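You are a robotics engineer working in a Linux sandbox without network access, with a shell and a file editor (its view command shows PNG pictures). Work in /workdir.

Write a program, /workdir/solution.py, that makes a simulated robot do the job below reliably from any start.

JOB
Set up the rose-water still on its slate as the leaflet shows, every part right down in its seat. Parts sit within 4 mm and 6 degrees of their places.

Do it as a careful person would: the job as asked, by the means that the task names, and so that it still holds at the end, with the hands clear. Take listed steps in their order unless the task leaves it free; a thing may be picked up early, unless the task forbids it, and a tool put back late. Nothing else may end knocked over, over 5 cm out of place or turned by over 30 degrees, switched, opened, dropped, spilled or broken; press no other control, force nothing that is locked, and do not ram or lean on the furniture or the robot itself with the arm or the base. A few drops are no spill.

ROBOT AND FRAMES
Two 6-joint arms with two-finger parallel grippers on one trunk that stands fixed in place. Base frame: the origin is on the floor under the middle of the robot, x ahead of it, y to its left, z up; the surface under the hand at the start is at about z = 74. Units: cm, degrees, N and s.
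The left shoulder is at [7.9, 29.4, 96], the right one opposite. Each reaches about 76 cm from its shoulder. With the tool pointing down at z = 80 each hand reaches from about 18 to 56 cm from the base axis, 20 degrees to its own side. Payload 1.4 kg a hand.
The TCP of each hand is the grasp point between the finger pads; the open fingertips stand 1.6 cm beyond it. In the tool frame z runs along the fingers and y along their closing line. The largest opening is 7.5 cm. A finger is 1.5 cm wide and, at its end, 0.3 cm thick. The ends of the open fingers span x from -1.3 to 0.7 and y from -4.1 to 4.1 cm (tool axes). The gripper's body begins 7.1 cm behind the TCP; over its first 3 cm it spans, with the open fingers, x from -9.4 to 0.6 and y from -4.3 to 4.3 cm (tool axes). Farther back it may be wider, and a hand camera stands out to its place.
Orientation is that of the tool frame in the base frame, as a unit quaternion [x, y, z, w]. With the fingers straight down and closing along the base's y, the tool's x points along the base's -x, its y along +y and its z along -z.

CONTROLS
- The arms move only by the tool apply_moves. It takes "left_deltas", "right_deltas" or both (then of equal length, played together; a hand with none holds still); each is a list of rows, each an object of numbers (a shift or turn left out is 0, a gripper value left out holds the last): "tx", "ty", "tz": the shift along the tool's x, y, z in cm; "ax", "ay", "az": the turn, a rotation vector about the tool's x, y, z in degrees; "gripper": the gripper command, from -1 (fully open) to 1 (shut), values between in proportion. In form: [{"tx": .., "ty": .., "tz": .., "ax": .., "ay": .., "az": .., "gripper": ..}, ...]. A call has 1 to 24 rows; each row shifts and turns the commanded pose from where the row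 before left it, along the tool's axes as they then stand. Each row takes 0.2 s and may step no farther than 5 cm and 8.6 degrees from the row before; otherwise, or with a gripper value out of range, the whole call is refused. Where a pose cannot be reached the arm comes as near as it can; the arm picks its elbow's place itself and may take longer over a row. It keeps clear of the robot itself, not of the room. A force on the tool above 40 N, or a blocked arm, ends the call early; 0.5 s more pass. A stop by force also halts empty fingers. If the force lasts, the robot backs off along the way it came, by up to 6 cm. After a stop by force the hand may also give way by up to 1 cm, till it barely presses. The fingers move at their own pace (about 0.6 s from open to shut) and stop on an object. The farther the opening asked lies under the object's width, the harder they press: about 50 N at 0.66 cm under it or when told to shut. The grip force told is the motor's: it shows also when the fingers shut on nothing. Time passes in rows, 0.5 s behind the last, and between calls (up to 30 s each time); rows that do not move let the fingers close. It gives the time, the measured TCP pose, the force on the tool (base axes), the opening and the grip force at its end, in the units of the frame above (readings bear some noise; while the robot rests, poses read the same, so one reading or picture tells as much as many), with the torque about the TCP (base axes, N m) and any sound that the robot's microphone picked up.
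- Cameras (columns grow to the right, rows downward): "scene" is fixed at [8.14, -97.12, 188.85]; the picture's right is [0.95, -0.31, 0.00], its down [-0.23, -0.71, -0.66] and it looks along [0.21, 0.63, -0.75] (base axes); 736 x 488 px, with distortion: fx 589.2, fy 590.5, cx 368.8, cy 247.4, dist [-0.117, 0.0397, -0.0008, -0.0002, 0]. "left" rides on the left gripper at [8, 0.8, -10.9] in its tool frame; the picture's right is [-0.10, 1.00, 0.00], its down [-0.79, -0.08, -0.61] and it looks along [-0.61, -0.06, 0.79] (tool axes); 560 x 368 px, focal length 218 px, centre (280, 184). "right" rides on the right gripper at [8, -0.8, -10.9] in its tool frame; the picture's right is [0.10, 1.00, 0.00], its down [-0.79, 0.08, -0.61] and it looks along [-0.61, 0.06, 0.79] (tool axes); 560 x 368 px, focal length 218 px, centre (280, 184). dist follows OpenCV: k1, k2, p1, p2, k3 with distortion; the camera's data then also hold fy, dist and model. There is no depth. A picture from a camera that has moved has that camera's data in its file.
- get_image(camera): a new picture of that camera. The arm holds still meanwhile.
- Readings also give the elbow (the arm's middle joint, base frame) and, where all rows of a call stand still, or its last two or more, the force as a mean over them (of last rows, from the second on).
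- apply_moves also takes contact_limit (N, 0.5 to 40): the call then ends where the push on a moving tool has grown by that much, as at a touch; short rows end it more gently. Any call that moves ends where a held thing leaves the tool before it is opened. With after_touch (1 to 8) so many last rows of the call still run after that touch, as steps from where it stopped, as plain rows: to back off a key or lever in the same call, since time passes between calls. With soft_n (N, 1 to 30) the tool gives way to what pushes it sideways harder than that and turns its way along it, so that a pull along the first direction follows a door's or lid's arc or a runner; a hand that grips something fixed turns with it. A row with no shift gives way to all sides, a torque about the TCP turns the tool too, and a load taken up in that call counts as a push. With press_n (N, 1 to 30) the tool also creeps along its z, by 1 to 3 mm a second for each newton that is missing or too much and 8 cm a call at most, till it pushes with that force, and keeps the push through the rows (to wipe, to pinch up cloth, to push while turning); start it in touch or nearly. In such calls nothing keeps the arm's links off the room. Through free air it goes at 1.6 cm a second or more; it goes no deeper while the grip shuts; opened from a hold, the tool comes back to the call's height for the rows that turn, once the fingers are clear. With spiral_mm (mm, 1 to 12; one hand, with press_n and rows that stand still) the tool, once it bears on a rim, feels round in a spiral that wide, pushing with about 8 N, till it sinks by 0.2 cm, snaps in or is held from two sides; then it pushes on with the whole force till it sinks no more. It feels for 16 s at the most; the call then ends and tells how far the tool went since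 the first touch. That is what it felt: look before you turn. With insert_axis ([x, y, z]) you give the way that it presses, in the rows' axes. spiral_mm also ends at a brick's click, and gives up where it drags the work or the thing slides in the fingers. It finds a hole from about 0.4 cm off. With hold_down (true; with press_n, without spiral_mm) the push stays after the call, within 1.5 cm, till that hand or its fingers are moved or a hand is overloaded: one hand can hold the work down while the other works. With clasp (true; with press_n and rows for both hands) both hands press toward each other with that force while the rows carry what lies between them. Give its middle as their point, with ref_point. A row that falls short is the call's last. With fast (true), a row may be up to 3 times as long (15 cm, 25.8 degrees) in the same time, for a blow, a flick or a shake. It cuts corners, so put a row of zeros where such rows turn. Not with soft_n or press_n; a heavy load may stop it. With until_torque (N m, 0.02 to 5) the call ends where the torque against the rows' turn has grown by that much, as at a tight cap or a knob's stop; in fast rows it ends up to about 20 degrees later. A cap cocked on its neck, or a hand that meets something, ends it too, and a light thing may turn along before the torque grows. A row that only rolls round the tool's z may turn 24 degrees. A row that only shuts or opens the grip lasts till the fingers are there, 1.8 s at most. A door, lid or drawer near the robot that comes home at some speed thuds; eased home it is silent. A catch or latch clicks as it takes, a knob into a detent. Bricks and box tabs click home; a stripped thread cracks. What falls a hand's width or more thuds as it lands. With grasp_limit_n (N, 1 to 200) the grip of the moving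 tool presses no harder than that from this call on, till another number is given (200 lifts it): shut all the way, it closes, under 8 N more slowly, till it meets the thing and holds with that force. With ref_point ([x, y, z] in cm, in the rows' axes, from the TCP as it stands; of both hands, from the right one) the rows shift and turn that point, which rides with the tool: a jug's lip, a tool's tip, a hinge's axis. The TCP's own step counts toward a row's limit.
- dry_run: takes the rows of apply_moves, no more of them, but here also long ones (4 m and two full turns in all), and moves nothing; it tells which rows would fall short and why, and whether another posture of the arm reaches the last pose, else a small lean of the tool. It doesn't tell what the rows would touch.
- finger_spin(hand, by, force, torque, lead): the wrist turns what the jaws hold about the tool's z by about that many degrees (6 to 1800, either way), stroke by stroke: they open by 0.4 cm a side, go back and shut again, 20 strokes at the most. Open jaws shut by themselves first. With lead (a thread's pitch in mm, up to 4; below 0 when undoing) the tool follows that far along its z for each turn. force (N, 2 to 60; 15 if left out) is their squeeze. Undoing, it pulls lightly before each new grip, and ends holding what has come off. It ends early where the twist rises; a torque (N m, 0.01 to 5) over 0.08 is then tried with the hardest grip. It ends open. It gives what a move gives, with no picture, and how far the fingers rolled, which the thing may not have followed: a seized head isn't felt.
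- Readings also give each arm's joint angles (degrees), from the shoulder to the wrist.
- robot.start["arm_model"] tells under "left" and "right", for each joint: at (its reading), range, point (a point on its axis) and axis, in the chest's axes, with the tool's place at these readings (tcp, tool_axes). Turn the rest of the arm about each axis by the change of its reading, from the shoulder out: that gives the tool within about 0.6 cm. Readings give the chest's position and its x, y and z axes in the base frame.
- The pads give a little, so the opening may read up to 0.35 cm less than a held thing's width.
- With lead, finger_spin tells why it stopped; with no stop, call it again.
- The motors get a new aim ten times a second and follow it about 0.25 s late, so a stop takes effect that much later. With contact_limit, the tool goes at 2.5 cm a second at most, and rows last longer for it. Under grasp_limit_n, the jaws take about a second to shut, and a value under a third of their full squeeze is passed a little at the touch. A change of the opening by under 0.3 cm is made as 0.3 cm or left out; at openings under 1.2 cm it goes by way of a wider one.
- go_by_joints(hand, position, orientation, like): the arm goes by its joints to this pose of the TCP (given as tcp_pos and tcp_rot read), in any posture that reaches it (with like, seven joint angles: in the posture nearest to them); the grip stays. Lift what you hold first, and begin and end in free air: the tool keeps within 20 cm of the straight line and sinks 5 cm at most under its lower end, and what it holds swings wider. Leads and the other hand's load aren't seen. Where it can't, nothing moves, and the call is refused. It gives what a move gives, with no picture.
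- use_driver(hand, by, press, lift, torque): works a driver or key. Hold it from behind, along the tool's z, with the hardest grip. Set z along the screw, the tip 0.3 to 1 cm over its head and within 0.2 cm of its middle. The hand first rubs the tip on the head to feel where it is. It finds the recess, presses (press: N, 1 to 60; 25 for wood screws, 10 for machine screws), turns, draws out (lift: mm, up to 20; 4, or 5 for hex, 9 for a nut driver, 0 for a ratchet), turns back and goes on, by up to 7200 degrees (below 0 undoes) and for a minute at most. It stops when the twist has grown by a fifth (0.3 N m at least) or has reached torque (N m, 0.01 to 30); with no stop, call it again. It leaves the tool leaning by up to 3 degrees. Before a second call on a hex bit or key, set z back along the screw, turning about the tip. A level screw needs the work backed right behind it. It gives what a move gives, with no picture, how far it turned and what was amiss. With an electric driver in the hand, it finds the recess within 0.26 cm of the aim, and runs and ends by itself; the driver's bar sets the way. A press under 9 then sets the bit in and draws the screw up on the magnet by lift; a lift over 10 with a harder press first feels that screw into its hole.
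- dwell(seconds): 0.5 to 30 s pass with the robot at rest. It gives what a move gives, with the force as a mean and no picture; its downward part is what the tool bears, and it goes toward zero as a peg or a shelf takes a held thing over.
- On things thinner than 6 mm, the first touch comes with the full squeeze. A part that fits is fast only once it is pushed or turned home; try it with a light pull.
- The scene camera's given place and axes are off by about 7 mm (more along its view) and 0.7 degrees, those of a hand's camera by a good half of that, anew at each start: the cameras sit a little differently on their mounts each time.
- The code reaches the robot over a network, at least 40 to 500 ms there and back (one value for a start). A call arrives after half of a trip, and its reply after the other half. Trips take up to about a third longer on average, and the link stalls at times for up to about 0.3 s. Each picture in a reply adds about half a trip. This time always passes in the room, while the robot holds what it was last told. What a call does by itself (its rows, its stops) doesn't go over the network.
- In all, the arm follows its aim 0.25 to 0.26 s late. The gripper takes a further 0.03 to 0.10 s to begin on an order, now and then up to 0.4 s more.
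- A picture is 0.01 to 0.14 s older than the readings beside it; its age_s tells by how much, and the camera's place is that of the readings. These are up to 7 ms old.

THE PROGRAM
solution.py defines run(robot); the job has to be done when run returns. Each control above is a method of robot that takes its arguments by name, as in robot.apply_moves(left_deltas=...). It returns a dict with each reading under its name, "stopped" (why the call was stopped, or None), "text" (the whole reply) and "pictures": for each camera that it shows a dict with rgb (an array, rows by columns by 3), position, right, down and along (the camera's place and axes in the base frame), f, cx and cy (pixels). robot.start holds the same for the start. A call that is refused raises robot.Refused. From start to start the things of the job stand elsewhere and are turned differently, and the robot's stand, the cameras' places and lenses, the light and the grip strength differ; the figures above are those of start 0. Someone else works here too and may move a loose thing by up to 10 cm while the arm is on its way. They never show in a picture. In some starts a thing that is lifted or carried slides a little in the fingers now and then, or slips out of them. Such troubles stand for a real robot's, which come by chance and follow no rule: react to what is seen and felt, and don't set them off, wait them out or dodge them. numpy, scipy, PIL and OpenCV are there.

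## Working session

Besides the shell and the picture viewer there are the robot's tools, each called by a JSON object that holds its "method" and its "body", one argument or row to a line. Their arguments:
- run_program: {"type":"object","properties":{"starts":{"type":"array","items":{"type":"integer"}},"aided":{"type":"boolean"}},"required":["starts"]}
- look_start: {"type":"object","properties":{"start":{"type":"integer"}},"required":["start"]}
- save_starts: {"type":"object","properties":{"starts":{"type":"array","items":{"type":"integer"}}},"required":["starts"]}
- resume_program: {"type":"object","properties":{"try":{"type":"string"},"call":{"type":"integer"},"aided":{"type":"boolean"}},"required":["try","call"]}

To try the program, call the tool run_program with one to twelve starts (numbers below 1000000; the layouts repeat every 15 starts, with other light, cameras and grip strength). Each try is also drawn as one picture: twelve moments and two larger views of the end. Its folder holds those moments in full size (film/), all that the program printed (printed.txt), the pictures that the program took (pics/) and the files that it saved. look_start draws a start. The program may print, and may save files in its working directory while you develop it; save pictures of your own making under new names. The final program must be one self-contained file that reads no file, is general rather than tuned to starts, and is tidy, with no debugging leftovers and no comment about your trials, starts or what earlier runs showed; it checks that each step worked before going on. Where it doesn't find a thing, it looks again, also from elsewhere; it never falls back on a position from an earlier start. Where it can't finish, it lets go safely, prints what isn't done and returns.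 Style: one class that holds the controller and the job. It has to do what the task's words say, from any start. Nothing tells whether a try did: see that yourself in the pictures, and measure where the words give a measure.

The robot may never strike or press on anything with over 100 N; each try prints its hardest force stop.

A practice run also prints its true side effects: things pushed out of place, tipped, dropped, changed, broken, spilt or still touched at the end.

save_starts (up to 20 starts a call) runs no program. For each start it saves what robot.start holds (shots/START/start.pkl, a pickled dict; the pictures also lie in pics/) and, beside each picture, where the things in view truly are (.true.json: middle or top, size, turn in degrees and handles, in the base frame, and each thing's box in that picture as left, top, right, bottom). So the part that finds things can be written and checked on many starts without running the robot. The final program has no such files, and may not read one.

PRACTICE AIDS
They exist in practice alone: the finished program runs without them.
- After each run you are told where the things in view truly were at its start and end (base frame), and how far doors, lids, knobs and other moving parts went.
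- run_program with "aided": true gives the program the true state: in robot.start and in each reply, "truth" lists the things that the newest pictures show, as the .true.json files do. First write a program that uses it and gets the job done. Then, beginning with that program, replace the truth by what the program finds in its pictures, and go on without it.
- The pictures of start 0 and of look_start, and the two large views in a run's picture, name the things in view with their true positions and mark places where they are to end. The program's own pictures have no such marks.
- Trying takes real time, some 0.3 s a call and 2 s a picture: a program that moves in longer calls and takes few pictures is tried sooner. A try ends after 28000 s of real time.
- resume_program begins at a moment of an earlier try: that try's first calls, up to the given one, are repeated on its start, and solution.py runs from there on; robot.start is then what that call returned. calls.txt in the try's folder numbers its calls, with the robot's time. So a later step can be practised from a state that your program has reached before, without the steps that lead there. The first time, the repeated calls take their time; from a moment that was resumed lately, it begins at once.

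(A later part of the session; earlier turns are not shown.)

```bash
cd /workdir && cat src/h_find.py
```

```text
    # ------------------------------------------------------------------------------------------------ finding

    def prepare(self, view):
        """Gives a view its colours against the table's, and weights for the pixels that nothing known explains."""
        view.items = self.stage(view)
        if not hasattr(view, 'tint'):
            points = carry(inv(view.T), grid(np.arange(32, 85, 1.5), np.arange(-62, 63, 1.5), [TABLE]))
            points = points[~self.hidden(view, view.items, points)]
            if len(points) > 150:
                view.arm.table.append(np.median(sample(view.rgb, project(view, points)), axis=0))
            view.tint = tint(view.rgb, np.median(view.arm.table, axis=0))
        masks = np.zeros((2, *view.rgb.shape[:2]), np.float32)
        for item in view.items.values():
            for shell in item.body.shells:
                points = carry(item.T, shell)
                pixels = project(view, points[points[:, 2] > 1]).round().clip(-9999, 9999).astype(np.int32)
                if len(pixels) > 2:
                    cv2.fillConvexPoly(masks[int(item.key == SLATE)], cv2.convexHull(pixels), 1)
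        covered, slate = (cv2.dilate(mask, np.ones((3, 3))) for mask in masks)
        view.open = (1 - covered) * (1 - slate * paint_share(view, 'slate'))

    def sights(self, thing, T, views, most=5):
        """The best views of a thing at the pose T, each with the thing's pose from the camera and its edges."""
        sights = []
        centre = carry(T, [thing.body.centre])[0]
        for view in sorted(views, key=lambda view: norm(view.T[:3, 3] - centre)):
            item = Record(key=thing.name, body=thing.body, T=inv(view.T) @ T)
            if len(sights) < most and self.show_edges(view, {**view.items, thing.name: item}, thing.name):
                sights.append((view, item.T, item.edges))
        return sights

    def rate(self, thing, T, views):
        """The share of a thing's edges at the pose T that the views bear out."""
        found, length = 0, 15
        for view, seen, edges in self.sights(thing, T, views):
            pixels, normals = edge_normals(view, seen, edges)
            offsets, weights = edge_peaks(view.tones, pixels, normals, 2)
            near, share = (weights * np.exp(-offsets ** 2)).sum(1), crowding(pixels)
            found, length = found + share @ (near / (near + 0.15)), length + share.sum()
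        return found / length

    def refine(self, thing, T, views, shift):
        """The pose near T at which a thing's edges fit the views best."""
        swing = 1 if abs(T[2, 2]) > 0.99 and thing.name not in UNROUND else min(45 / thing.body.radius, 9)
        flat = adjoint(pose(R=T[:3, :3].T))
        covariance = flat @ sigmas([shift, shift, 0.15], [0.7, 0.7, swing]) @ flat.T
        for scale in (1, 0.1):
            sights = self.sights(thing, T, views)
            if sights:
                T = T @ twist(match_edges(sights, covariance * scale, self.rng, 700))
        return T

    def guesses(self, thing, views, allowed, fallen):
        """Likely poses of a thing by its colours, each with its merit."""
        rests = resting_poses(thing.name, thing.body) if thing.name in STEPS else [np.eye(4)]
        if not fallen:
            rests = [T for T in rests if T[2, 2] > 0.99 or thing.name in TIPPY and T[2, 2] > -0.99]
        guesses = [(0.4, self.things[rest].T @ seat) for name, rest, seat in STANDS
                   if name == thing.name and self.things[rest].T is not None]
        if guesses and not fallen or not rests:
            return guesses
        step = np.clip(60 / thing.body.radius, 4, 30)
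        stances = [spin(a) @ T for T in rests
                   for a in np.arange(0, UNROUND.get(thing.name, [1])[0] if abs(T[2, 2]) > 0.99 else 360, step)]
        tall = 1 if thing.name == LEAFLET else max(carry(T, thing.body.cloud)[:, 2].max() for T in rests)
        volume = paint_volume(views, set(thing.body.paint), int(tall / CELL) + 3)
        fits = np.array([paint_fit(volume, thing.body, T) for T in stances]) * allowed
        least = max(0.08, 0.5 * fits.max())
        while len(guesses) < (6 if len(rests) > 1 else 3) and fits.max() > least:
            k, i, j = np.unravel_index(fits.argmax(), fits.shape)
            guesses.append((fits.max(), pose([*(FIELD_CORNER + CELL * np.array([i, j])), TABLE]) @ stances[k]))
            alike = [angle(T[:3, 2], stances[k][:3, 2]) < 50 for T in stances]
            fits[alike, max(i - 6, 0):i + 7, max(j - 6, 0):j + 7] = 0
        return guesses

    def search(self, things, views, near=None, fallen=False):
        """Looks for things in views, or only near a place; those found get their poses, the best borne out first."""
        for thing in things:
            thing.T = None
        for view in views:
            self.prepare(view)
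        allowed = (self.inland > 1.2) & (CELLS[:, 0] < 87) & (self.free_space(CELLS + Z, self.world()) > 0)
        if near is not None:
            allowed &= norm(CELLS[:, :2] - near[:2], axis=1) < 15
        offers = []
        for thing in things:
            for merit, T in self.guesses(thing, views, allowed.reshape(FIELD_SIZE), fallen):
                T = self.refine(thing, T, views, 0.8 + 0.04 * thing.body.radius)
                if thing.name in UNROUND:
                    spins = T @ spin(np.array(UNROUND[thing.name][1]))
                    T = self.refine(thing, max(spins, key=lambda T: self.rate(thing, T, views)), views, 0.25)
                rating = self.rate(thing, T, views) - 0.04 * (1 - T[2, 2])
                offers.append(Record(thing=thing, T=T, merit=merit, rating=rating))
        self.offers = offers
        for offer in sorted(offers, key=lambda offer: -offer.rating - 0.5 * offer.merit):
            thing = offer.thing
            rivals = self.world(*[rest for name, rest, _ in STANDS if name == thing.name])
            crowded = self.free_space(carry(offer.T, thing.body.skin[::5, :3]) + 0.7 * Z, rivals) < 0
            if thing.T is None and offer.rating > 0.33 and crowded.mean() < 0.1:
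                self.put(thing, offer.T, self.standing(offer.T, 0.3))

    @staticmethod
    def standing(T, shift):
        """The covariance of a thing that rests at about the pose T."""
        flat = adjoint(pose(R=T[:3, :3].T))
        upright = T[2, 2] > 0.99
        return flat @ sigmas([shift, shift, 0.03 if upright else 0.1], [0.15, 0.15, 3] if upright else 3) @ flat.T

    def anchor(self, views):
        """Finds the slate while the cameras' true poses are still unknown; tells whether that worked."""
        slate, tries = self.things[SLATE], []
        for view in views:
            self.prepare(view)
            tries += [(merit, view, T) for merit, T in self.guesses(slate, [view], True, False)[:1]]
        x, P, results = self.x.copy(), self.P.copy(), []
        for _, view, T in sorted(tries, key=lambda t: -t[0])[:3]:
            for flip in (0, 180):
                self.x, self.P = x.copy(), P.copy()
                self.put(slate, T @ spin(flip), sigmas([7, 7, 0.02], [0.05, 0.05, 5]))
                item = self.stage(view)[SLATE]
                self.learn(skew(unit(inv(item.T)[:3, 3])) @ item.A[:3], np.zeros(3), np.eye(3))
                shares = [self.absorb(v).support.get(SLATE) for v in [view] + [t[1] for t in tries if t[1].arm is view.arm][:2]]
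                borne = sum((s.share - 0.3) * s.length for s in shares if s) / sum([s.length for s in shares if s], 100)
                results.append(Record(borne=borne, x=self.x, P=self.P, T=slate.T))
        self.results = results
        best = max(results, key=lambda result: result.borne, default=None)
        good = best is not None and best.borne > 0.15
        self.x, self.P, slate.T = (best.x, best.P, best.T) if good else (x, P, None)
        return good

    def reconcile(self, views):
        """Works out the arms' errors and the things' poses anew from the views, starting from what is known."""
        self.P = block_diag(*[0.25 * part for part in ARM_ERRORS] * 2, np.zeros((len(self.x) - 60,) * 2))
        for thing in self.things.values():
            if thing.T is not None:
                self.put(thing, thing.T, self.standing(thing.T, 0.5))
        for view in sorted(views, key=lambda view: -sum(s.length for key, s in view.support.items() if key in self.things)):
            self.absorb(view)

    def take_stock(self, views):
        """Finds what isn't known yet in the views, the large things first."""
        if self.things[SLATE].T is None:
            if not self.anchor(views):
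                return
            slate = self.things[SLATE].T[:3, 3]
            for view in sorted(views, key=lambda view: angle(view.T[:3, 2], slate - view.T[:3, 3])):
                self.prepare(self.absorb(view))
            self.inland = table_top(views)
        for names in ROUNDS + [list(self.things)]:
            wanted = [self.things[name] for name in names if self.things[name].T is None]
            if wanted:
                self.search(wanted, views)
                if names is ROUNDS[1] or names is ROUNDS[-1]:
                    self.reconcile(views)

    def inspect(self, target, count=3):
        """Views of a place from several sides."""
        views = []
        for arm in sorted(self.arms, key=lambda arm: (arm.held is not None, norm(arm.root - target))):
            if len(views) == count or arm.held:
                break
            self.park(self.other(arm))
            self.open_to(arm, 0.4)
            for q in self.viewpoints(arm, target, [58, 45, 70], [33, 40, 48], self.other_balls(arm))[:60]:
                eye = (self.posture(arm, q)[0] @ arm.mount)[:3, 3]
                if len(views) < count and all(angle(eye - target, view.T[:3, 3] - target) > 20 for view in views):
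                    path = self.route(arm, q)
                    if path is not None:
                        self.follow(arm, path)
                        views.append(self.look(arm))
        return views

    def missing(self):
        return [thing for thing in self.things.values() if thing.T is None]

    def sweep(self, swerve):
        """Views of the whole table from both hands."""
        views = []
        for arm in self.arms:
            self.park(self.other(arm))
            self.open_to(arm, 0.4)
            for heading, *spot in SURVEY:
                self.travel(arm, self.around_root(arm, heading + swerve, *spot))
                views.append(self.shoot(arm) if self.inland is None else self.look(arm))
        return views

    def survey(self):
        """Looks over the whole table, and again from elsewhere for what that doesn't show."""
        views = []
        for swerve in (0, 9):
            if self.inland is None:
                views += self.sweep(swerve)
                self.take_stock(views)
        if self.inland is None:
            raise Setback('the slate is nowhere to be seen')
        self.comb(views)

    def comb(self, views):
        """Looks closely at likely places, then all over the table, till no part is missing."""
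        tried = []
        while any(thing.name in STEPS for thing in self.missing()) and len(tried) < 8:
            places = [offer.T[:3, 3] for offer in sorted(self.offers, key=lambda offer: -offer.merit)[:2]]
            places += list(grid([72, 45], [-30, 30, 0, -55, 55], [TABLE]))
            tried.append(next(p for p in places if all(norm(p - before) > 12 for before in tried)))
            closer = self.inspect(tried[-1] + 2 * Z)
            self.search(self.missing(), closer, tried[-1], fallen=True)
            views += closer
            if self.missing():
                self.search(self.missing(), views, fallen=True)

    def lose(self, thing):
        self.lost[thing.name], thing.T = np.r_[carry(thing.T, [thing.body.centre])[0, :2], TABLE], None

    def find_lost(self):
        """Looks for the things that aren't where they were, once they have had time to come to rest."""
        for name, thing in self.things.items():
            if thing.T is not None and thing.misses > 1 and name not in self.seated + [SLATE]:
                self.lose(thing)
        if self.lost:
            self.robot.dwell(seconds=10)
        for name in [name for names in ROUNDS for name in names if name in self.lost]:
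            self.search([self.things[name]], self.inspect(self.lost[name] + 2 * Z, 4), self.lost[name], fallen=True)
            if self.things[name].T is not None:
                del self.lost[name]
        if set(self.lost) & set(STEPS):
            views = self.sweep(0)
            self.search(self.missing(), views, fallen=True)
            self.comb(views)
        self.lost = {}
```

```bash
cd /workdir && cat src/i_plan.py src/j_move.py
```

```text
    # ----------------------------------------------------------------------------------------------- planning

    def balls(self, arm, q, width, held=None):
        """The balls of an arm in the base frame, for one posture or many; those of a held thing come last."""
        T, joints, _ = self.posture(arm, q)
        sets = [hand_balls(arm.side, width)]
        if held is not None:
            points = held.body.cloud[spread(held.body.cloud, 1.1)]
            sets.append(np.c_[carry(held.T, points), np.tile([0.15, 0.6], (len(points), 1))])
        sets = [np.concatenate([carry(T, b[:, :3]), np.broadcast_to(b[:, 3:], q.shape[:-1] + (len(b), 2))], -1)
                for b in sets]
        return np.concatenate([sets[0], link_balls(joints)] + sets[1:], -2)

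    def world(self, *without):
        """The poses of the things that stand free, but for those named."""
        return {name: t.T for name, t in self.things.items() if t.T is not None and not t.holder and name not in without}

    def free_space(self, points, world, others=None, table=TABLE):
        """How far points are from the table, the robot's beam, the things of a world and some other balls."""
        flat = points.reshape(-1, 3)
        d = np.minimum(np.where(flat[:, 0] > 25, flat[:, 2] - table, box_distance(flat, [25, -99, 0], [200, 99, table])),
                       box_distance(flat, [-30, -45, 0], [15, 45, 91]))
        low, high = flat.min(0), flat.max(0)
        for name, T in world.items():
            body = self.things[name].body
            if box_distance(carry(T, [body.centre])[0], low, high) < body.radius + 9:
                local = carry(inv(T), flat)
                bound = box_distance(local, body.low, body.high)
                near = bound < np.minimum(d, 8)
                bound[near] = body.distance(local[near])
                d = np.minimum(d, bound)
        if others is not None:
            near = box_distance(flat, others[:, :3].min(0), others[:, :3].max(0)) < 14
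            d[near] = np.minimum(d[near], ball_distance(flat[near], others))
        return d.reshape(points.shape[:-1])

    def gaps(self, arm, q, width, world, held=None, others=None):
        """For postures q the gap round each ball of the arm, and the balls; lost things get a wide berth."""
        balls = self.balls(arm, q, width, held)
        gaps = self.free_space(balls[..., :3], world, others) - balls[..., 3]
        for link in (ARM_BALLS - 3, ARM_BALLS - 2, ARM_BALLS - 1):
            own = norm(balls[..., :3] - balls[..., link, None, :3], axis=-1) - balls[..., 3] - 4
            own[..., HAND_BALLS:ARM_BALLS] = np.inf
            gaps = np.minimum(gaps, own)
        for place in self.lost.values():
            gaps = np.minimum(gaps, np.maximum(balls[..., 2] - TABLE - 11, norm(balls[..., :2] - place[:2], axis=-1) - 15))
        return gaps, balls

    def other_balls(self, arm):
        other = self.other(arm)
        balls = self.balls(other, other.q, other.width, other.held)
        return balls[np.r_[0:FINGER_BALLS:5, FINGER_BALLS:ARM_BALLS, ARM_BALLS:len(balls):4]]

    def tightness(self, arm, T, width, world):
        """The cost of putting the hand at the poses T with these openings; inf where it can't go."""
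        q = self.joints_for(arm, T)
        cost = np.where(np.isfinite(strain(q)), 0.0, np.inf)
        for w in np.unique(width):
            some = np.isfinite(cost) & (width == w)
            if some.any():
                gaps, balls = self.gaps(arm, q[some], w, world)
                worst = (gaps / balls[..., 4]).min(-1)
                cost[some] = np.where(worst > 0.2, 5 * np.maximum(1 - worst, 0) ** 2 + np.maximum(1 - worst / 3, 0), np.inf)
        return cost

    def reach_costs(self, arm, grips, T, rise, wanted=True):
        """The cost of each grip on a part at T for the arm's joints alone, there and so much higher."""
        hands = T @ grips.T
        cost = np.full(hands.shape[:2], np.inf)
        lowest = carry(hands, [[8.6, 0.85 * arm.side, -11.7], [0, 4, -8.5], [0, -4, -8.5]])[..., 2].min(-1)
        some = wanted & (hands[..., 2, 2] < 0.3) & (lowest > TABLE + 1.6)
        some &= (hands[..., :2, 2] * (hands[..., :2, 3] - arm.root[:2])).sum(-1) > -15
        cost[some] = sum(strain(self.joints_for(arm, pose(h * Z) @ hands[some])) for h in (0, rise)) / 2
        return cost + ((angle(hands[..., :3, 2], -Z) - 38) / 45) ** 2 + grips.cost / 2

    def grip_costs(self, arm, grips, T, rise, world, wanted=True):
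        """The full cost of each grip on a part at T, and the way by which the open hand comes and goes."""
        name, cost = grips.name, self.reach_costs(arm, grips, T, rise, wanted)
        ways = np.zeros(cost.shape + (3,))
        width = np.broadcast_to(opening(grips.gap), cost.shape)
        hands, without, within = T @ grips.T, {k: v for k, v in world.items() if k != name}, {**world, name: T}
        for lift, things in ((0, within), (rise / 2, without), (rise, without)):
            some = np.isfinite(cost)
            cost[some] += self.tightness(arm, pose(lift * Z) @ hands[some], width[some], things) * (0.3 if lift else 1)
        some = np.isfinite(cost)
        options = np.array([unit(up * Z - back * hands[some][:, :3, 2]) for up, back in ((0, 1), (1, 1.001), (1, 0))])
        tight = np.array([np.max([self.tightness(arm, pose(far * way) @ hands[some], width[some], within) * share
                                  for far, share in ((1, 1), (2.5, 1), (APPROACH, 2))], axis=0) for way in options])
        cost[some] += tight.min(0) / 2
        ways[some] = options[tight.argmin(0), np.arange(some.sum())]
        return cost, ways

    def fold(self, name, cost):
        """The least of the costs of grips that are alike by the part's symmetry."""
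        return cost.reshape(STEPS[name].turns or SPINS, -1, cost.shape[1]).min(0)

    def transfer(self, name, source, target, world):
        """The best way to carry a part in one grip between two places, each a pose and the rise needed there."""
        best, grips, copies = None, self.things[name].grips, STEPS[name].turns or SPINS
        for arm in self.arms:
            usable = np.isfinite(sum(self.fold(name, self.reach_costs(arm, grips, *end)) for end in (source, target)))
            ends = []
            for end in (source, target):
                ends.append(self.grip_costs(arm, grips, *end, world, np.tile(usable, (copies, 1))))
                usable = usable & np.isfinite(self.fold(name, ends[-1][0]))
            total = sum(self.fold(name, cost) for cost, _ in ends)
            if total.min() < (best.cost if best else np.inf):
                first, kind = np.unravel_index(total.argmin(), total.shape)
                cost, ways = ends[0]
                take = min(range(first, SPINS, len(total)), key=lambda i: cost[i, kind])
                best = Record(arm=arm, cost=total.min(), grip=grips.T[take, kind], gap=grips.gap[kind],
                              way=ways[take, kind], rise=source[1], target=target, staged=False)
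        return best

    def delivery(self, thing, T, rise):
        """How a thing, as it sits in the hand, is best turned at the pose T, and the open hand's way out; or None."""
        spins = ALL_ROUND[::SPINS // (STEPS[thing.name].turns or SPINS)]
        grips = Record(name=thing.name, T=spins @ inv(thing.T), gap=np.array([thing.gap]), cost=0)
        cost, ways = self.grip_costs(thing.holder, grips, T, rise, self.world())
        return Record(spin=spins[cost.argmin(), 0], exit=ways[cost.argmin(), 0]) if np.isfinite(cost.min()) else None

    def seat_pose(self, name):
        """Where a part is to end: on its base as that stands, or will stand, and in line with the slate."""
        def under(base):
            return self.things[base].T if base == SLATE or base in self.seated else self.seat_pose(base)

        R = self.things[SLATE].T[:3, :3]
        if name == PIPE:
            a, b = carry(under(HELMET), [6.8 * Z])[0], carry(under(COIL), [11.8 * Z])[0]
            x = unit(b - a + 5 * R[:, 2])
            y = unit(np.cross(R[:, 2], x))
            return pose((a + b) / 2 - 3.7 * R[:, 2], np.c_[x, y, np.cross(x, y)])
        base, seat, mouth = under(STEPS[name].base), STEPS[name].seat, STEPS[name].mouths[-1]
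        return pose(carry(base, [seat[:3, 3] + mouth * Z])[0] - mouth * R[:, 2], R)

    def world_before(self, name):
        """The poses of the free things as they will be when it is a part's turn."""
        earlier = list(STEPS)[:list(STEPS).index(name)]
        return {**self.world(), **{part: self.seat_pose(part) for part in earlier if part not in self.seated}}

    def spots(self, name, *worlds):
        """Roomy places on the table for a part, each with a cost, and the poses in which it rests about them."""
        body = self.things[name].body
        cells = CELLS[(self.inland > body.radius + 4) & (CELLS[:, 0] < 64) & (CELLS[:, :2] % 2 == 0).all(1)]
        room = np.min([self.free_space(cells + h * Z, {k: T for k, T in world.items() if k != name}, table=0)
                       for h in (1, 6, 11) for world in worlds], axis=0) - body.radius
        order = np.argsort(-np.minimum(room, 7))[:(room > 1.5).sum()]
        order = order[spread(cells[order], 7)]
        rests = sorted((T for T in resting_poses(name, body) if T[2, 2] > -0.99), key=lambda T: -T[2, 2])
        rests = [pose(-carry(T, [body.centre])[0] * [1, 1, 0]) @ T for T in (rests[::-1] if name in TIPPY else rests)]
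        stances = [[spin(a) @ T for a in (np.arange(0, 360, 30) if T[2, 2] < 0.99 or STEPS[name].turns else [0])]
                   for T in rests]
        return [(max(6 - room[i], 0) / 2, pose(cells[i])) for i in order], stances

    def staging(self, name, now, later):
        """The best first move of a part, in the world now, to a spot from which it can be seated later."""
        thing, copies = self.things[name], STEPS[name].turns or SPINS
        source, target = (thing.T, self.rise(thing)), (self.seat_pose(name), STEPS[name].clear)
        ends = [[self.fold(name, self.grip_costs(arm, thing.grips, *end, world)[0]) for arm in self.arms]
                for end, world in ((source, now), (target, later))]
        usable = [np.tile(np.isfinite(a) | np.isfinite(b), (copies, 1)) for a, b in zip(*ends)]
        places, stances = self.spots(name, now, later)
        best = None
        for alike in stances:
            options = []
            for cost, T in ((cost, place @ stance) for cost, place in places for stance in alike):
                here = [self.fold(name, self.reach_costs(arm, thing.grips, T, LIFT, some))
                        for arm, some in zip(self.arms, usable)]
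                options.append((cost + sum(min((a + b).min() for a, b in zip(end, here)) for end in ends), T))
            for tried, (rough, T) in enumerate(sorted(options, key=lambda option: option[0])[:40]):
                if rough >= (best.total if best else np.inf) or best and tried > 7:
                    break
                onward = self.transfer(name, (T, LIFT), target, later)
                plan = onward and self.transfer(name, source, (T, LIFT), now)
                if plan and plan.cost + onward.cost < (best.total if best else np.inf):
                    best, plan.total, plan.staged = plan, plan.cost + onward.cost, True
            if best:
                break
        return best

    def rise(self, thing):
        """How far a part has to be lifted straight up from where it is."""
        off = (thing.T - self.seat_pose(thing.name))[:3, 3]
        return max(LIFT, STEPS[thing.name].clear - off[2]) if norm(off[:2]) < 3 else LIFT

    def route(self, arm, goal):
        """Postures, one for each row, that take the arm to the goal clear of everything; None if there are none."""
        world, others = self.world(), self.other_balls(arm)
        nodes = [arm.q, goal]
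        for T in self.posture(arm, np.array(nodes))[0]:
            inward = unit((arm.root - T[:3, 3]) * [1, 1, 0])
            shifts = grid([0, 4, 9, 16, 26], [0, 7, 15, 25])[1:] @ [Z, inward]
            nodes += list(self.joints_for(arm, pose(np.vstack([shifts, -7 * T[:3, 2], -14 * T[:3, 2]])) @ T))
            nodes += list(self.joints_for(arm, np.array([
                pose(arm.root + turn(Z, a) @ [r, 0, z], tool_turn(a, angle(T[:3, 2], -Z)))
                for a in (-35, 0, 35) for r, z in ((27, 2), (36, 16))])))
        nodes = np.array([q for i, q in enumerate(nodes) if i < 2 or np.isfinite(strain(q))])
        gaps, balls = self.gaps(arm, nodes, arm.width, world, arm.held, others)
        room = gaps.min(1)
        keep = (room > 1) | (np.arange(len(nodes)) < 2)
        nodes, marks = nodes[keep], balls[keep][:, [0, HAND_BALLS - 3, HAND_BALLS], :3]
        lengths = norm(marks[:, None] - marks, axis=-1).max(-1) + 0.1 * abs(nodes[:, None] - nodes).max(-1)
        costs, tried = lengths * 1.4 + 3, {}
        for attempt in range(150):
            if attempt == 45:
                costs = np.array([[c if (i, j) in tried else 4 * c for j, c in enumerate(row)] for i, row in enumerate(costs)])
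            before = dijkstra(np.where(np.isfinite(costs), costs, 0), indices=0, return_predecessors=True)[1]
            chain = [1]
            while chain[0] > 0:
                chain.insert(0, before[chain[0]])
            if chain[0] < 0:
                return None
            legs = list(zip(chain, chain[1:]))
            if all(leg in tried for leg in legs):
                return self.pace(arm, *map(np.concatenate, zip(*[tried[leg] for leg in legs])))
            for i, j in set(legs) - set(tried):
                t = np.linspace(0, 1, int(lengths[i, j] / 1.2) + 3)
                path = nodes[i] + t[:, None] * (nodes[j] - nodes[i])
                gaps, balls = self.gaps(arm, path, arm.width, world, arm.held, others)
                gap, least = gaps.min(1), np.ones(len(t))
                for end, away in ((0, t), (1, 1 - t)):
                    if end in (i, j):
                        least = np.minimum(least, room[end] - 0.15 + 0.06 * away * lengths[i, j])
                low = (balls[..., 2] - balls[..., 3]).min(1) < TABLE + 14
                toll = 1 + 12 * np.maximum(1 - gap / 4, 0) ** 2 + 0.6 * low
                costs[i, j] = lengths[i, j] * toll.mean() + 3 if (gap >= least).all() else np.inf
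                tried[i, j] = path, gap
        return None

    def pace(self, arm, path, gap):
        """Spaces postures along a path for rows: slow where room is short and toward both ends."""
        T = forward(arm, path)[0]
        shift = norm(np.diff(T[:, :3, 3], axis=0), axis=1)
        swing = np.degrees(Rotation.from_matrix((inv(T[:-1]) @ T[1:])[:, :3, :3]).magnitude())
        run = np.cumsum(np.maximum(shift, swing * 0.55))
        speed = np.clip(np.minimum(0.8 * gap[1:], 0.9 + 0.35 * np.minimum(run, run[-1] - run)), 0.8, 3.2)
        rows = np.r_[0, np.cumsum(np.diff(run, prepend=0) / speed + 1e-6)]
        at = np.linspace(0, rows[-1], int(rows[-1]) + 2)[1:]
        return np.array([np.interp(at, rows, q) for q in path.T]).T

    def viewpoints(self, arm, target, elevations, distances, others, across=None):
        """Postures from which the camera has a free look at a point, best first; best across the given direction."""
        world = self.world()
        heading, elevation, far, aside = grid(np.arange(-120, 121, 12), elevations, distances, [-25, 0, 25]).T
        R = tool_turn(heading + aside, 90 - elevation - 15)
        rays = tool_turn(heading, 90 - elevation)[..., 2]
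        eyes = target - far[:, None] * rays
        q = self.joints_for(arm, pose(eyes - R @ arm.mount[:3, 3], R))
        cost = strain(q) + far / 12 + abs(aside) / 100 + abs(elevation - elevations[0]) / 40
        if across is not None:
            cost += 3 * (unit(rays[:, :2]) @ unit(across[:2])) ** 2
        some = np.argsort(cost)[:min(np.isfinite(cost).sum(), 260)]
        q, cost = q[some], cost[some]
        room = self.gaps(arm, q, 0.5, world, others=others)[0].min(1)
        line = target + np.linspace(0.14, 1, 14)[:, None] * (eyes[some, None] - target)
        beside = {name: T for name, T in world.items() if norm(T[:2, 3] - target[:2]) > 2}
        sight = self.free_space(line, beside, others).min(1)
        cost += np.where(room > 2.5, np.maximum(5 - room, 0) / 2, np.inf) + 1.2 * np.maximum(2 - sight, 0)
        return q[np.argsort(cost)[:np.isfinite(cost).sum()]]

    # ------------------------------------------------------------------------------------------------- moving

    def send(self, arm, rows, **options):
        key = arm.name + '_deltas'
        try:
            stopped = self.read(self.robot.apply_moves(**{key: rows}, **options))['stopped']
        except self.robot.Refused as refusal:
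            stopped = refusal
        if stopped:
            self.read(self.robot.dwell(seconds=1))
            arm.aim = arm.q - arm.lag[:, 0] - self.droop(arm, arm.q)
            arm.lag_doubt[:, 0, 0] += 1
            raise Setback(f'the {arm.name} arm was stopped: {stopped}')

    def drive(self, arm, aims):
        """Leads the arm's aim through postures, one for each row."""
        chain = [arm.aim]
        for aim in aims:
            size = untwist(inv(forward(arm, chain[-1])[0]) @ forward(arm, aim)[0])
            count = int(max(norm(size[:3]) / 4.5, np.degrees(norm(size[3:])) / 7.5)) + 1
            chain += list(np.linspace(chain[-1], aim, count + 1)[1:])
        T = forward(arm, np.array(chain))[0]
        steps = [untwist(move) for move in inv(T[:-1]) @ T[1:]]
        rows = [dict(zip(('tx', 'ty', 'tz', 'ax', 'ay', 'az'), np.r_[s[:3], np.degrees(s[3:])].tolist())) for s in steps]
        for first in range(0, len(rows), 24):
            self.send(arm, rows[first:first + 24])
        arm.aim = chain[-1]

    @staticmethod
    def droop(arm, q):
        """How far the weight of what the hand holds bends each joint."""
        if not arm.held:
            return 0
        T, points, axes = forward(arm, q)
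        levers = carry(T @ arm.held.T, [arm.held.body.centre]) - points
        return (axes * np.cross(levers, -0.01 * WEIGHTS.get(arm.held.name, 0.3) * Z)).sum(1) / STIFFNESS

    def follow(self, arm, path, free=True):
        """Takes the arm through postures, each joint aimed ahead by its sag and drag, which free moves teach."""
        aims, slid, start = [], np.zeros(6), arm.q
        lag = np.clip(start - arm.aim - self.droop(arm, start), arm.lag @ [1, -1.5], arm.lag @ [1, 1.5])
        for move, q in zip(np.diff(np.vstack([start, path]), axis=0), path):
            slid = np.where(slid * move < 0, move, slid + move)
            lag = lag + (arm.lag[:, 0] - np.sign(move) * arm.lag[:, 1] - lag) * np.minimum(abs(move) / 0.1, 1)
            aims.append(q - lag - self.droop(arm, q))
        self.drive(arm, aims)
        arm.lag_doubt[:, 0, 0] += 0.002 + (0.012 * abs(path[-1] - start).max()) ** 2
        arm.lag_doubt[:, 1, 1] += 0.0003
        for j in np.flatnonzero(free & (abs(slid) > 0.5)):
            slope, doubt = np.array([1, -np.sign(slid[j])]), arm.lag_doubt[j]
            gain = doubt @ slope / (slope @ doubt @ slope + 0.02)
            miss = arm.q[j] - path[-1][j] + lag[j] - slope @ arm.lag[j]
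            arm.lag[j] = np.clip(arm.lag[j] + gain * miss, [-5, 0.05], [5, 1.6])
            doubt -= np.outer(gain, slope @ doubt)

    def glide(self, arm, T, speed=0.7, free=True, start=None):
        """Takes the hand straight to the pose T, by so many cm a row; a pressing hand starts where it was sent."""
        start = self.hand(arm) if start is None else start
        move = untwist(inv(start) @ T)
        count = int(max(norm(move[:3]), 14 * norm(move[3:])) / speed) + 2
        shares = 1 - (1 - np.arange(1, count + 1) / count) ** 1.3
        path = self.joints_for(arm, np.array([start @ twist(move * share) for share in shares]))
        if not (abs(path - (LOWEST + HIGHEST) / 2) < (HIGHEST - LOWEST) / 2 + 3).all():
            raise Setback(f'the {arm.name} hand can\'t reach there')
        self.follow(arm, path, free)

    def travel(self, arm, goal):
        path = self.route(arm, goal)
        if path is None:
            raise Setback(f'no clear way for the {arm.name} arm')
        self.follow(arm, path)

    def open_to(self, arm, width):
        if abs(arm.width - width) > 0.3:
            self.send(arm, [{'gripper': float(1 - width / 3.75)}])

    def around_root(self, arm, heading, far, height, pitch, aim=None):
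        """The posture with the hand so far out toward a heading, which counts outward from straight ahead."""
        p = arm.root + turn(Z, arm.side * heading) @ [far, 0, height - arm.root[2]]
        return self.joints_for(arm, pose(p, tool_turn(arm.side * (heading if aim is None else aim), pitch)))

    def park(self, arm):
        goal = self.around_root(arm, 25, 26, 101, 15)
        if abs(arm.q - goal).max() > 5:
            self.travel(arm, goal)
```

```bash
cd /workdir && cat src/k_job.py src/z_run.py devjob.py devrun.py sm.py ed.py
```

```text
    # ------------------------------------------------------------------------------------------------ handling

    def slacken(self, thing, scale):
        """Allows for a thing having slid in the fingers or on what it stands on."""
        about = adjoint(inv(thing.T))
        self.loosen(thing, about @ sigmas([0.25, 0.08, 0.25], [1.5, 4, 1.5]) @ about.T * scale ** 2 if thing.holder
                    else self.standing(thing.T, 0.2) * scale ** 2)

    def confirm(self, thing, *arms):
        """Looks at a thing, which has to be about where it is thought to be."""
        for share in (0.45, 0.36):
            seen = [s for s in (self.look(arm, thing).support.get(thing.name) for arm in arms) if s]
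            if sum((s.share - share) * s.length for s in seen) >= 0:
                return
            self.slacken(thing, 3)
        thing.misses = 2
        raise Setback(f'the {thing.name} isn\'t where it was')

    def pick(self, thing, plan):
        arm = plan.arm
        self.park(self.other(arm))
        self.open_to(arm, opening(plan.gap))
        self.travel(arm, self.joints_for(arm, pose(APPROACH * plan.way) @ thing.T @ plan.grip))
        self.slacken(thing, 1)
        try:
            for far in (2, 0):
                self.confirm(thing, arm)
                self.glide(arm, pose(far * plan.way) @ thing.T @ plan.grip, 0.6)
            self.confirm(thing, arm)
            for _ in range(3):
                if norm((self.hand(arm) - thing.T @ plan.grip)[:3, 3]) > 0.22:
                    self.glide(arm, thing.T @ plan.grip)
            self.send(arm, [{'gripper': 1.0}], grasp_limit_n=SQUEEZE.get(thing.name, 45))
            if not -0.6 < arm.width - plan.gap < 0.4:
                raise Setback(f'the fingers missed the {thing.name}')
        except Setback:
            self.withdraw(arm, plan.gap, plan.way)
            raise
        self.hand_over(thing, arm)
        thing.gap = plan.gap
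        self.glide(arm, pose(plan.rise * Z) @ self.hand(arm), 0.8)
        self.check_hold(thing)

    def withdraw(self, arm, gap, way):
        """Takes the strain off the joints, opens the fingers and draws the hand back."""
        self.drive(arm, [arm.q - np.clip(arm.q - arm.aim, arm.lag @ [1, -0.5], arm.lag @ [1, 0.5])])
        hand = self.hand(arm)
        self.open_to(arm, opening(gap))
        self.glide(arm, pose(APPROACH * way) @ hand, 0.7)

    def release(self, thing, way):
        arm = thing.holder
        self.hand_over(thing, None)
        self.withdraw(arm, thing.gap, way)

    def check_hold(self, thing):
        """Measures anew how a thing sits in the fingers."""
        if thing.holder.width < thing.gap - 0.8:
            raise Setback(f'the {thing.name} has slipped out')
        self.slacken(thing, 1)
        self.confirm(thing, thing.holder)

    def watch(self, helper, target, hands):
        """Puts the free hand's camera where it sees a place from across the view of the hand that works there."""
        arm = self.other(helper)
        others = np.vstack([self.other_balls(helper), *self.balls(arm, self.joints_for(arm, hands), 7, arm.held)[:, ::2]])
        across = target - (hands[0] @ arm.mount)[:3, 3]
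        self.open_to(helper, 0.4)
        for q in self.viewpoints(helper, target, [32, 22, 45, 58], [21, 26, 32, 40, 50], others, across)[:6]:
            path = self.route(helper, q)
            if path is not None:
                return self.follow(helper, path)

    def offset(self, thing):
        return (self.place(thing) - self.seat_pose(thing.name))[:3, 3]

    def insert(self, thing):
        """Takes a held part over its seat, feels it into each mouth, lets it down and lets go."""
        arm, step = thing.holder, STEPS[thing.name]
        helper, way = self.other(arm), self.delivery(thing, self.seat_pose(thing.name), step.clear)
        if not way:
            raise Setback(f'the {thing.name} can\'t be seated as it is held')

        def hand(height, aside=0):
            return pose(height * Z + aside) @ self.seat_pose(thing.name) @ way.spin @ inv(thing.T)

        def behold():
            self.slacken(thing, 0.25)
            for name in [step.base] + [COIL] * (thing.name == PIPE):
                self.loosen(self.things[name], sigmas([0.03, 0.03, 0.003], 0.1) * (name != SLATE))
            self.confirm(thing, arm, helper)
            return self.offset(thing)

        self.watch(helper, self.seat_pose(thing.name)[:3, 3] + step.mouths[0] * Z, np.array([hand(0), hand(step.clear)]))
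        self.travel(arm, self.joints_for(arm, hand(step.clear)))
        self.check_hold(thing)
        self.confirm(thing, helper)
        for mouth in step.mouths:
            for peck in PECKS:
                self.glide(arm, hand(mouth + 1.7, peck), 0.5)
                self.glide(arm, hand(mouth + 0.8, peck), 0.3)
                behold()
                pressed = hand(mouth - 0.8, peck)
                self.glide(arm, hand(mouth + 0.3, peck), 0.2)
                self.glide(arm, pressed, 0.2, free=False, start=hand(mouth + 0.2, peck))
                off = behold()
                if off[2] > mouth - 0.28:
                    across = peck - off * [1, 1, 0]
                    self.glide(arm, pose(across + 0.3 * unit(across) - 0.2 * Z) @ pressed, 0.08, False, pressed)
                    off = behold()
                if off[2] < mouth - 0.28:
                    break
            else:
                self.glide(arm, hand(step.clear), 0.5)
                raise Setback(f'the {thing.name} won\'t go into its seat')
        if self.offset(thing)[2] > 0.15:
            self.glide(arm, hand(-0.4), 0.25, free=False)
        self.release(thing, way.exit)
        self.put(thing, self.seat_pose(thing.name) @ way.spin, sigmas([0.15, 0.15, 0.3], 2.5))
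        self.confirm(thing, arm, helper)

    def set_down(self, thing, T):
        """Lays a held part on the table at the pose T."""
        arm, way = thing.holder, self.delivery(thing, T, LIFT)
        if not way:
            raise Setback(f'the {thing.name} can\'t be laid down as it is held')
        self.park(self.other(arm))
        self.travel(arm, self.joints_for(arm, pose(LIFT * Z) @ T @ way.spin @ inv(thing.T)))
        self.check_hold(thing)
        for height, speed in ((1, 0.6), (-0.25, 0.25)):
            self.glide(arm, pose(height * Z) @ T @ way.spin @ inv(thing.T), speed, free=height > 0)
        self.release(thing, way.exit)
        self.put(thing, pose((T - thing.T)[2, 3] * Z) @ thing.T, self.standing(T, 0.4))
        self.confirm(thing, arm)

    def put_aside(self, thing):
        """Lays a held part down wherever its grip allows."""
        places, stances = self.spots(thing.name, self.world())
        here = self.place(thing)[:3, 3]
        for alike in stances:
            for _, place in sorted(places, key=lambda spot: spot[0] + norm(spot[1][:3, 3] - here) / 20)[:15]:
                for stance in alike:
                    if self.delivery(thing, place @ stance, LIFT):
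                        return self.set_down(thing, place @ stance)
        raise Setback(f'there is nowhere to lay the {thing.name} down')

    def recover(self, thing):
        """After a setback, finds out whether the hand still holds the part."""
        arm = thing.holder
        if arm:
            try:
                self.check_hold(thing)
            except Setback:
                self.hand_over(thing, None)
                self.lose(thing)

    # ------------------------------------------------------------------------------------------------ the steps

    def sits(self, thing):
        off = self.offset(thing)
        return norm(off[:2]) < 0.4 and abs(off[2]) < 0.28 and angle(thing.T[:3, 2], Z) < 4.5

    def plan(self, thing, early):
        """A part's next move: to its seat if one grip will do, else to a spot for a new grip.

        Before its turn a part is moved only if the still, as it grows, would put it out of reach.
        """
        name, world = thing.name, self.world_before(thing.name)
        direct = self.transfer(name, (thing.T, self.rise(thing)), (self.seat_pose(name), STEPS[name].clear), world)
        if direct and direct.cost < 6:
            return None if early else direct
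        staged = self.staging(name, world, world)
        best = staged if not direct or staged and staged.total + 2.5 < direct.cost else direct
        if early:
            return None if best and best.cost < 6 else self.staging(name, self.world(), world)
        return best

    def move(self, thing, early=False):
        """Seats a part, or only brings it within reach for later; tries again after setbacks."""
        snags = 0
        for _ in range(10):
            try:
                if not thing.holder:
                    self.find_lost()
                    if thing.T is None:
                        break
                    if not early and self.sits(thing):
                        return self.seated.append(thing.name)
                    plan, snags = self.plan(thing, early), 0
                    if not plan:
                        break
                    self.pick(thing, plan)
                if snags > 1:
                    self.put_aside(thing)
                elif plan.staged:
                    self.set_down(thing, plan.target[0])
                else:
                    self.insert(thing)
                if early:
                    return
            except Setback as setback:
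                print(f'Setback: {setback}.')
                snags += 1
                self.recover(thing)
        if not early or thing.holder:
            raise Setback(f'the {thing.name} could not be {"found" if thing.T is None else "seated"}')

    def stand_back(self):
        """Lays down what is still held and takes both hands away."""
        for arm in self.arms:
            try:
                if arm.held:
                    self.put_aside(arm.held)
                self.park(arm)
            except Setback as setback:
                print(f'Setback: {setback}.')

    def work(self):
        try:
            self.survey()
            for early in (True, False):
                for name in STEPS:
                    self.move(self.things[name], early)
        except Setback as setback:
            print(f'Giving up: {setback}.')
        self.stand_back()
        undone = [name for name in STEPS if name not in self.seated]
        print('Not seated: ' + ', '.join(undone) + '.' if undone else 'The still is set up.')


def run(robot):
    StillBuilder(robot).work()
"dev: verbose job wrapper"
from devrun import *
class D(Dev):
    cur=None; verbose=1
    def say(s,*a):
        print(*a,file=s.log,flush=True)
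    def __init__(s,robot):
        s.log=open('log.txt','w'); super().__init__(robot)
    def off(s):
        th=s.cur
        if th is None or th.T is None: return ''
        T=s.place(th); G=s.seat_pose(th.name); d=T[:3,3]-G[:3,3]
        return 'off %s tilt %.1f'%(d,angle(T[:3,2],Z)) if norm(d)<14 else ''
    def glide(s,arm,T,*a,**k):
        super().glide(arm,T,*a,**k); H=s.hand(arm)
        s.say('  glide err',H[:3,3]-T[:3,3],'%.1f'%np.degrees(norm(untwist(inv(T)@H)[3:])),s.off())
    def search(s,th,views,near=None,fallen=False):
        super().search(th,views,near,fallen); s.say('SEARCH',near,fallen,[(short(o.thing.name),o.T[:3,3].round(1).tolist(),int(angle(o.T[:3,2],Z)),round(float(o.merit),2),round(float(o.rating),2),o.thing.T is o.T) for o in s.offers] if near is not None or fallen else '',[t.name for t in s.missing()])
    def recover(s,th):
        s.say('SETBACK',sys.exc_info()[1]); super().recover(th)
    def survey(s):
        t=time.time(); super().survey(); save(s,'survey'); s.say('SURVEY %.0f'%(time.time()-t))
    def set_down(s,th,T):
        s.say('SET_DOWN',th.name,T[:3,3],T[:3,2]); super().set_down(th,T)
    def look(s,arm,*d):
        v=super().look(arm,*d); e=''
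        for t in d:
            if t.name in s.truth and t.T is not None: e='true c%s foot %.1f tilt %s'%(s.truth[t.name]['centre'],s.truth[t.name]['foot_top_z'][0],s.truth[t.name]['tilt'])
        bad=[short(k)+':%.2f/%d'%(x.share,x.length) for k,x in v.support.items() if k in s.things and x.share<.33 and x.length>20]
        s.say(' look',v.n,arm.name[0],*['%.2f/%d'%(v.support[t.name].share,v.support[t.name].length) for t in d if t.name in v.support],s.off(),e,*bad); return v
    def pick(s,th,p):
        s.cur=None; s.say('PICK',th.name,p.arm.name,'cost %.1f pitch %d staged %d t=%d'%(p.cost,angle((th.T@p.grip)[:3,2],-Z),p.staged,s.t)); super().pick(th,p); s.say(' width',p.arm.width,'gap',p.gap)
    def insert(s,th):
        s.cur=th; s.say('INSERT',th.name); super().insert(th); s.say('DONE',th.name,s.off())
def call_of(run,n):
    return [int(l.split()[0]) for l in open(f'/workdir/runs/{run}/calls.txt') if 'get_image' in l][n-1]
def resumed(robot,run,n,cls=D):
    "a builder as it stood right after look n of that run"
    J=offline(int(run.split('start')[1])%15,cls); J.log=open('log.txt','w'); os.makedirs('snap',exist_ok=True)
    v=J.load('/workdir/runs/'+run,n); J.absorb(v); J.robot=robot; J.nshot=n; return J
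SEATS={BURNER:(7.5,1.8),BOTTLE:(-8.5,1.8),WICK:(7.5,4),CONE:(-8.5,6.6),STOVE:(7.5,1.8),TRIPOD:(-8.5,1.8),BOILER:(7.5,8.8),POT:(-8.5,13),SIEVE:(7.5,15.8),COIL:(-8.5,11.8),COLUMN:(7.5,16.8),HELMET:(7.5,21.8),PIPE:(-.5,22.4),DIAL:(7.5,30.4)}
def report(J):
    tr=J.robot.get_image(camera='scene').get('truth')
    if tr is None: return
    for o in tr: J.truth[o['name']]=o
    S=J.truth[SLATE]; bad=[]; R=turn(Z,S['yaw']+90)
    for n,(y,z) in SEATS.items():
        o=J.truth.get(n)
        if not o: bad.append(short(n)+' unseen'); continue
        d=np.r_[o['centre'][:2],o['foot_top_z'][0]]-np.r_[S['centre'][:2],74]-R@[0,y,z]
        if norm(d[:2])>.33 or abs(d[2])>.21 or o['tilt']>3: bad.append('%s %s tilt %s'%(short(n),d.round(1),o['tilt']))
    print('CHECK',bad or 'all good','looks',J.nshot)
def main(robot):
    J=D(robot)
    try: J.work()
    finally: report(J)
"dev wrapper: logs looks and calls"
from dev import *
import os
class Dev(StillBuilder):
    def __init__(s,robot):
        s.nshot=0; s.t=0; s.calls=[]; s.truth={}; super().__init__(robot); os.makedirs('snap',exist_ok=True)
    def read(s,reply):
        s.t=reply.get('time_s',0); s.last=reply; return super().read(reply)
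    def state(s):
        return dict(x=s.x.copy(),P=s.P.copy(),seated=list(s.seated),lost=dict(s.lost),inland=None if s.inland is None else s.inland.astype(np.float16),things={n:(t.T,t.holder and t.holder.name) for n,t in s.things.items()},extra={n:{k:v for k,v in vars(t).items() if k in('gap','misses')} for n,t in s.things.items()},
          arms={a.name:{k:v for k,v in vars(a).items() if k!='held'} for a in s.arms})
    def restore(s,d):
        s.x=d['x'].copy(); s.P=d['P'].astype(float); s.seated=list(d['seated']); s.inland=d.get('inland'); s.lost=dict(d.get('lost',{})); A={a.name:a for a in s.arms}
        for a in s.arms: vars(a).update(d['arms'][a.name]); a.held=None; a.table=list(a.table)
        for n,(T,h) in d['things'].items():
            t=s.things[n]; t.T=T; t.holder=A.get(h)
            if h: A[h].held=t
            vars(t).update(d.get('extra',{}).get(n,{}))
    def shoot(s,arm):
        g=s.robot.get_image; box=[]
        class Spy:
            def get_image(_,**k): box.append(g(**k)); return box[0]
        r=s.robot; s.robot=Spy()
        try: v=super().shoot(arm)
        finally: s.robot=r
        for o in box[0].get('truth',[]): s.truth[o['name']]=o
        s.nshot+=1; v.n=s.nshot
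        d={k:x for k,x in vars(v).items() if k not in('arm','tones','maps','rgb')}; d['arm']=arm.name
        pickle.dump(dict(view=d,state=s.state(),truth=box[0].get('truth'),t=s.t,jpg=cv2.imencode('.png',v.rgb)[1]),open('snap/%03d.pkl'%v.n,'wb'))
        return v
    def load(s,run,n,restore=True):
        d=pickle.load(open('%s/snap/%03d.pkl'%(run,n),'rb'))
        if restore: s.restore(d['state'])
        v=Record(**d['view']); v.arm=s.arms[v.arm=='right']; v.rgb=cv2.imdecode(d['jpg'],1); v.tones=tones(v.rgb); v.maps={}; v.truth=d['truth']; return v
class Null:
    def __init__(s,start=0): s.start=pickle.load(open(f'/workdir/shots/{start}/start.pkl','rb'))
def offline(start=0,cls=Dev):
    J=cls.__new__(cls); J.nshot=0; J.t=0; J.calls=[]; J.truth={}; StillBuilder.__init__(J,Null(start)); return J
def save(J,tag): pickle.dump(J.state(),open('snap/%s.pkl'%tag,'wb'))
"summary of run logs"
import sys,glob,re
for r in sorted(sum([glob.glob('/workdir/runs/%s*'%a) for a in sys.argv[1:]],[])):
    out=[]; n=0
    for l in open(r+'/log.txt'):
        w=l.split()
        if w[0]=='look': n+=1; last=w[1]
        if w[0]=='SURVEY': out.append('survey %s/%d'%(w[1],n)); n=0
        if w[0]=='PICK': m=re.search(r'(\w+) (left|right) cost (\S+) pitch (\d+) staged (\d)',l); out.append('%s:%s%s/%s%s'%(m[1][:4],m[2][0],m[3],m[4],'S'*int(m[5]))); n=0
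        if w[0]=='DONE': out[-1]+='=%d'%n
        if w[0]=='SETBACK': out.append('[%s@%s]'%(l[8:70].strip(),last))
    print(r.split('/')[-1],' '.join(out))
def sub(f,a,b):
    f='/workdir/src/'+f if '/' not in f else f
    s=open(f).read(); assert s.count(a)==1,(f,a,s.count(a)); open(f,'w').write(s.replace(a,b))
def between(f,a,b,new):
    "replace from the start of a up to (not including) b"
    f='/workdir/src/'+f if '/' not in f else f
    s=open(f).read(); i=s.index(a); j=s.index(b,i+1) if b else len(s); open(f,'w').write(s[:i]+new+s[j:])
```

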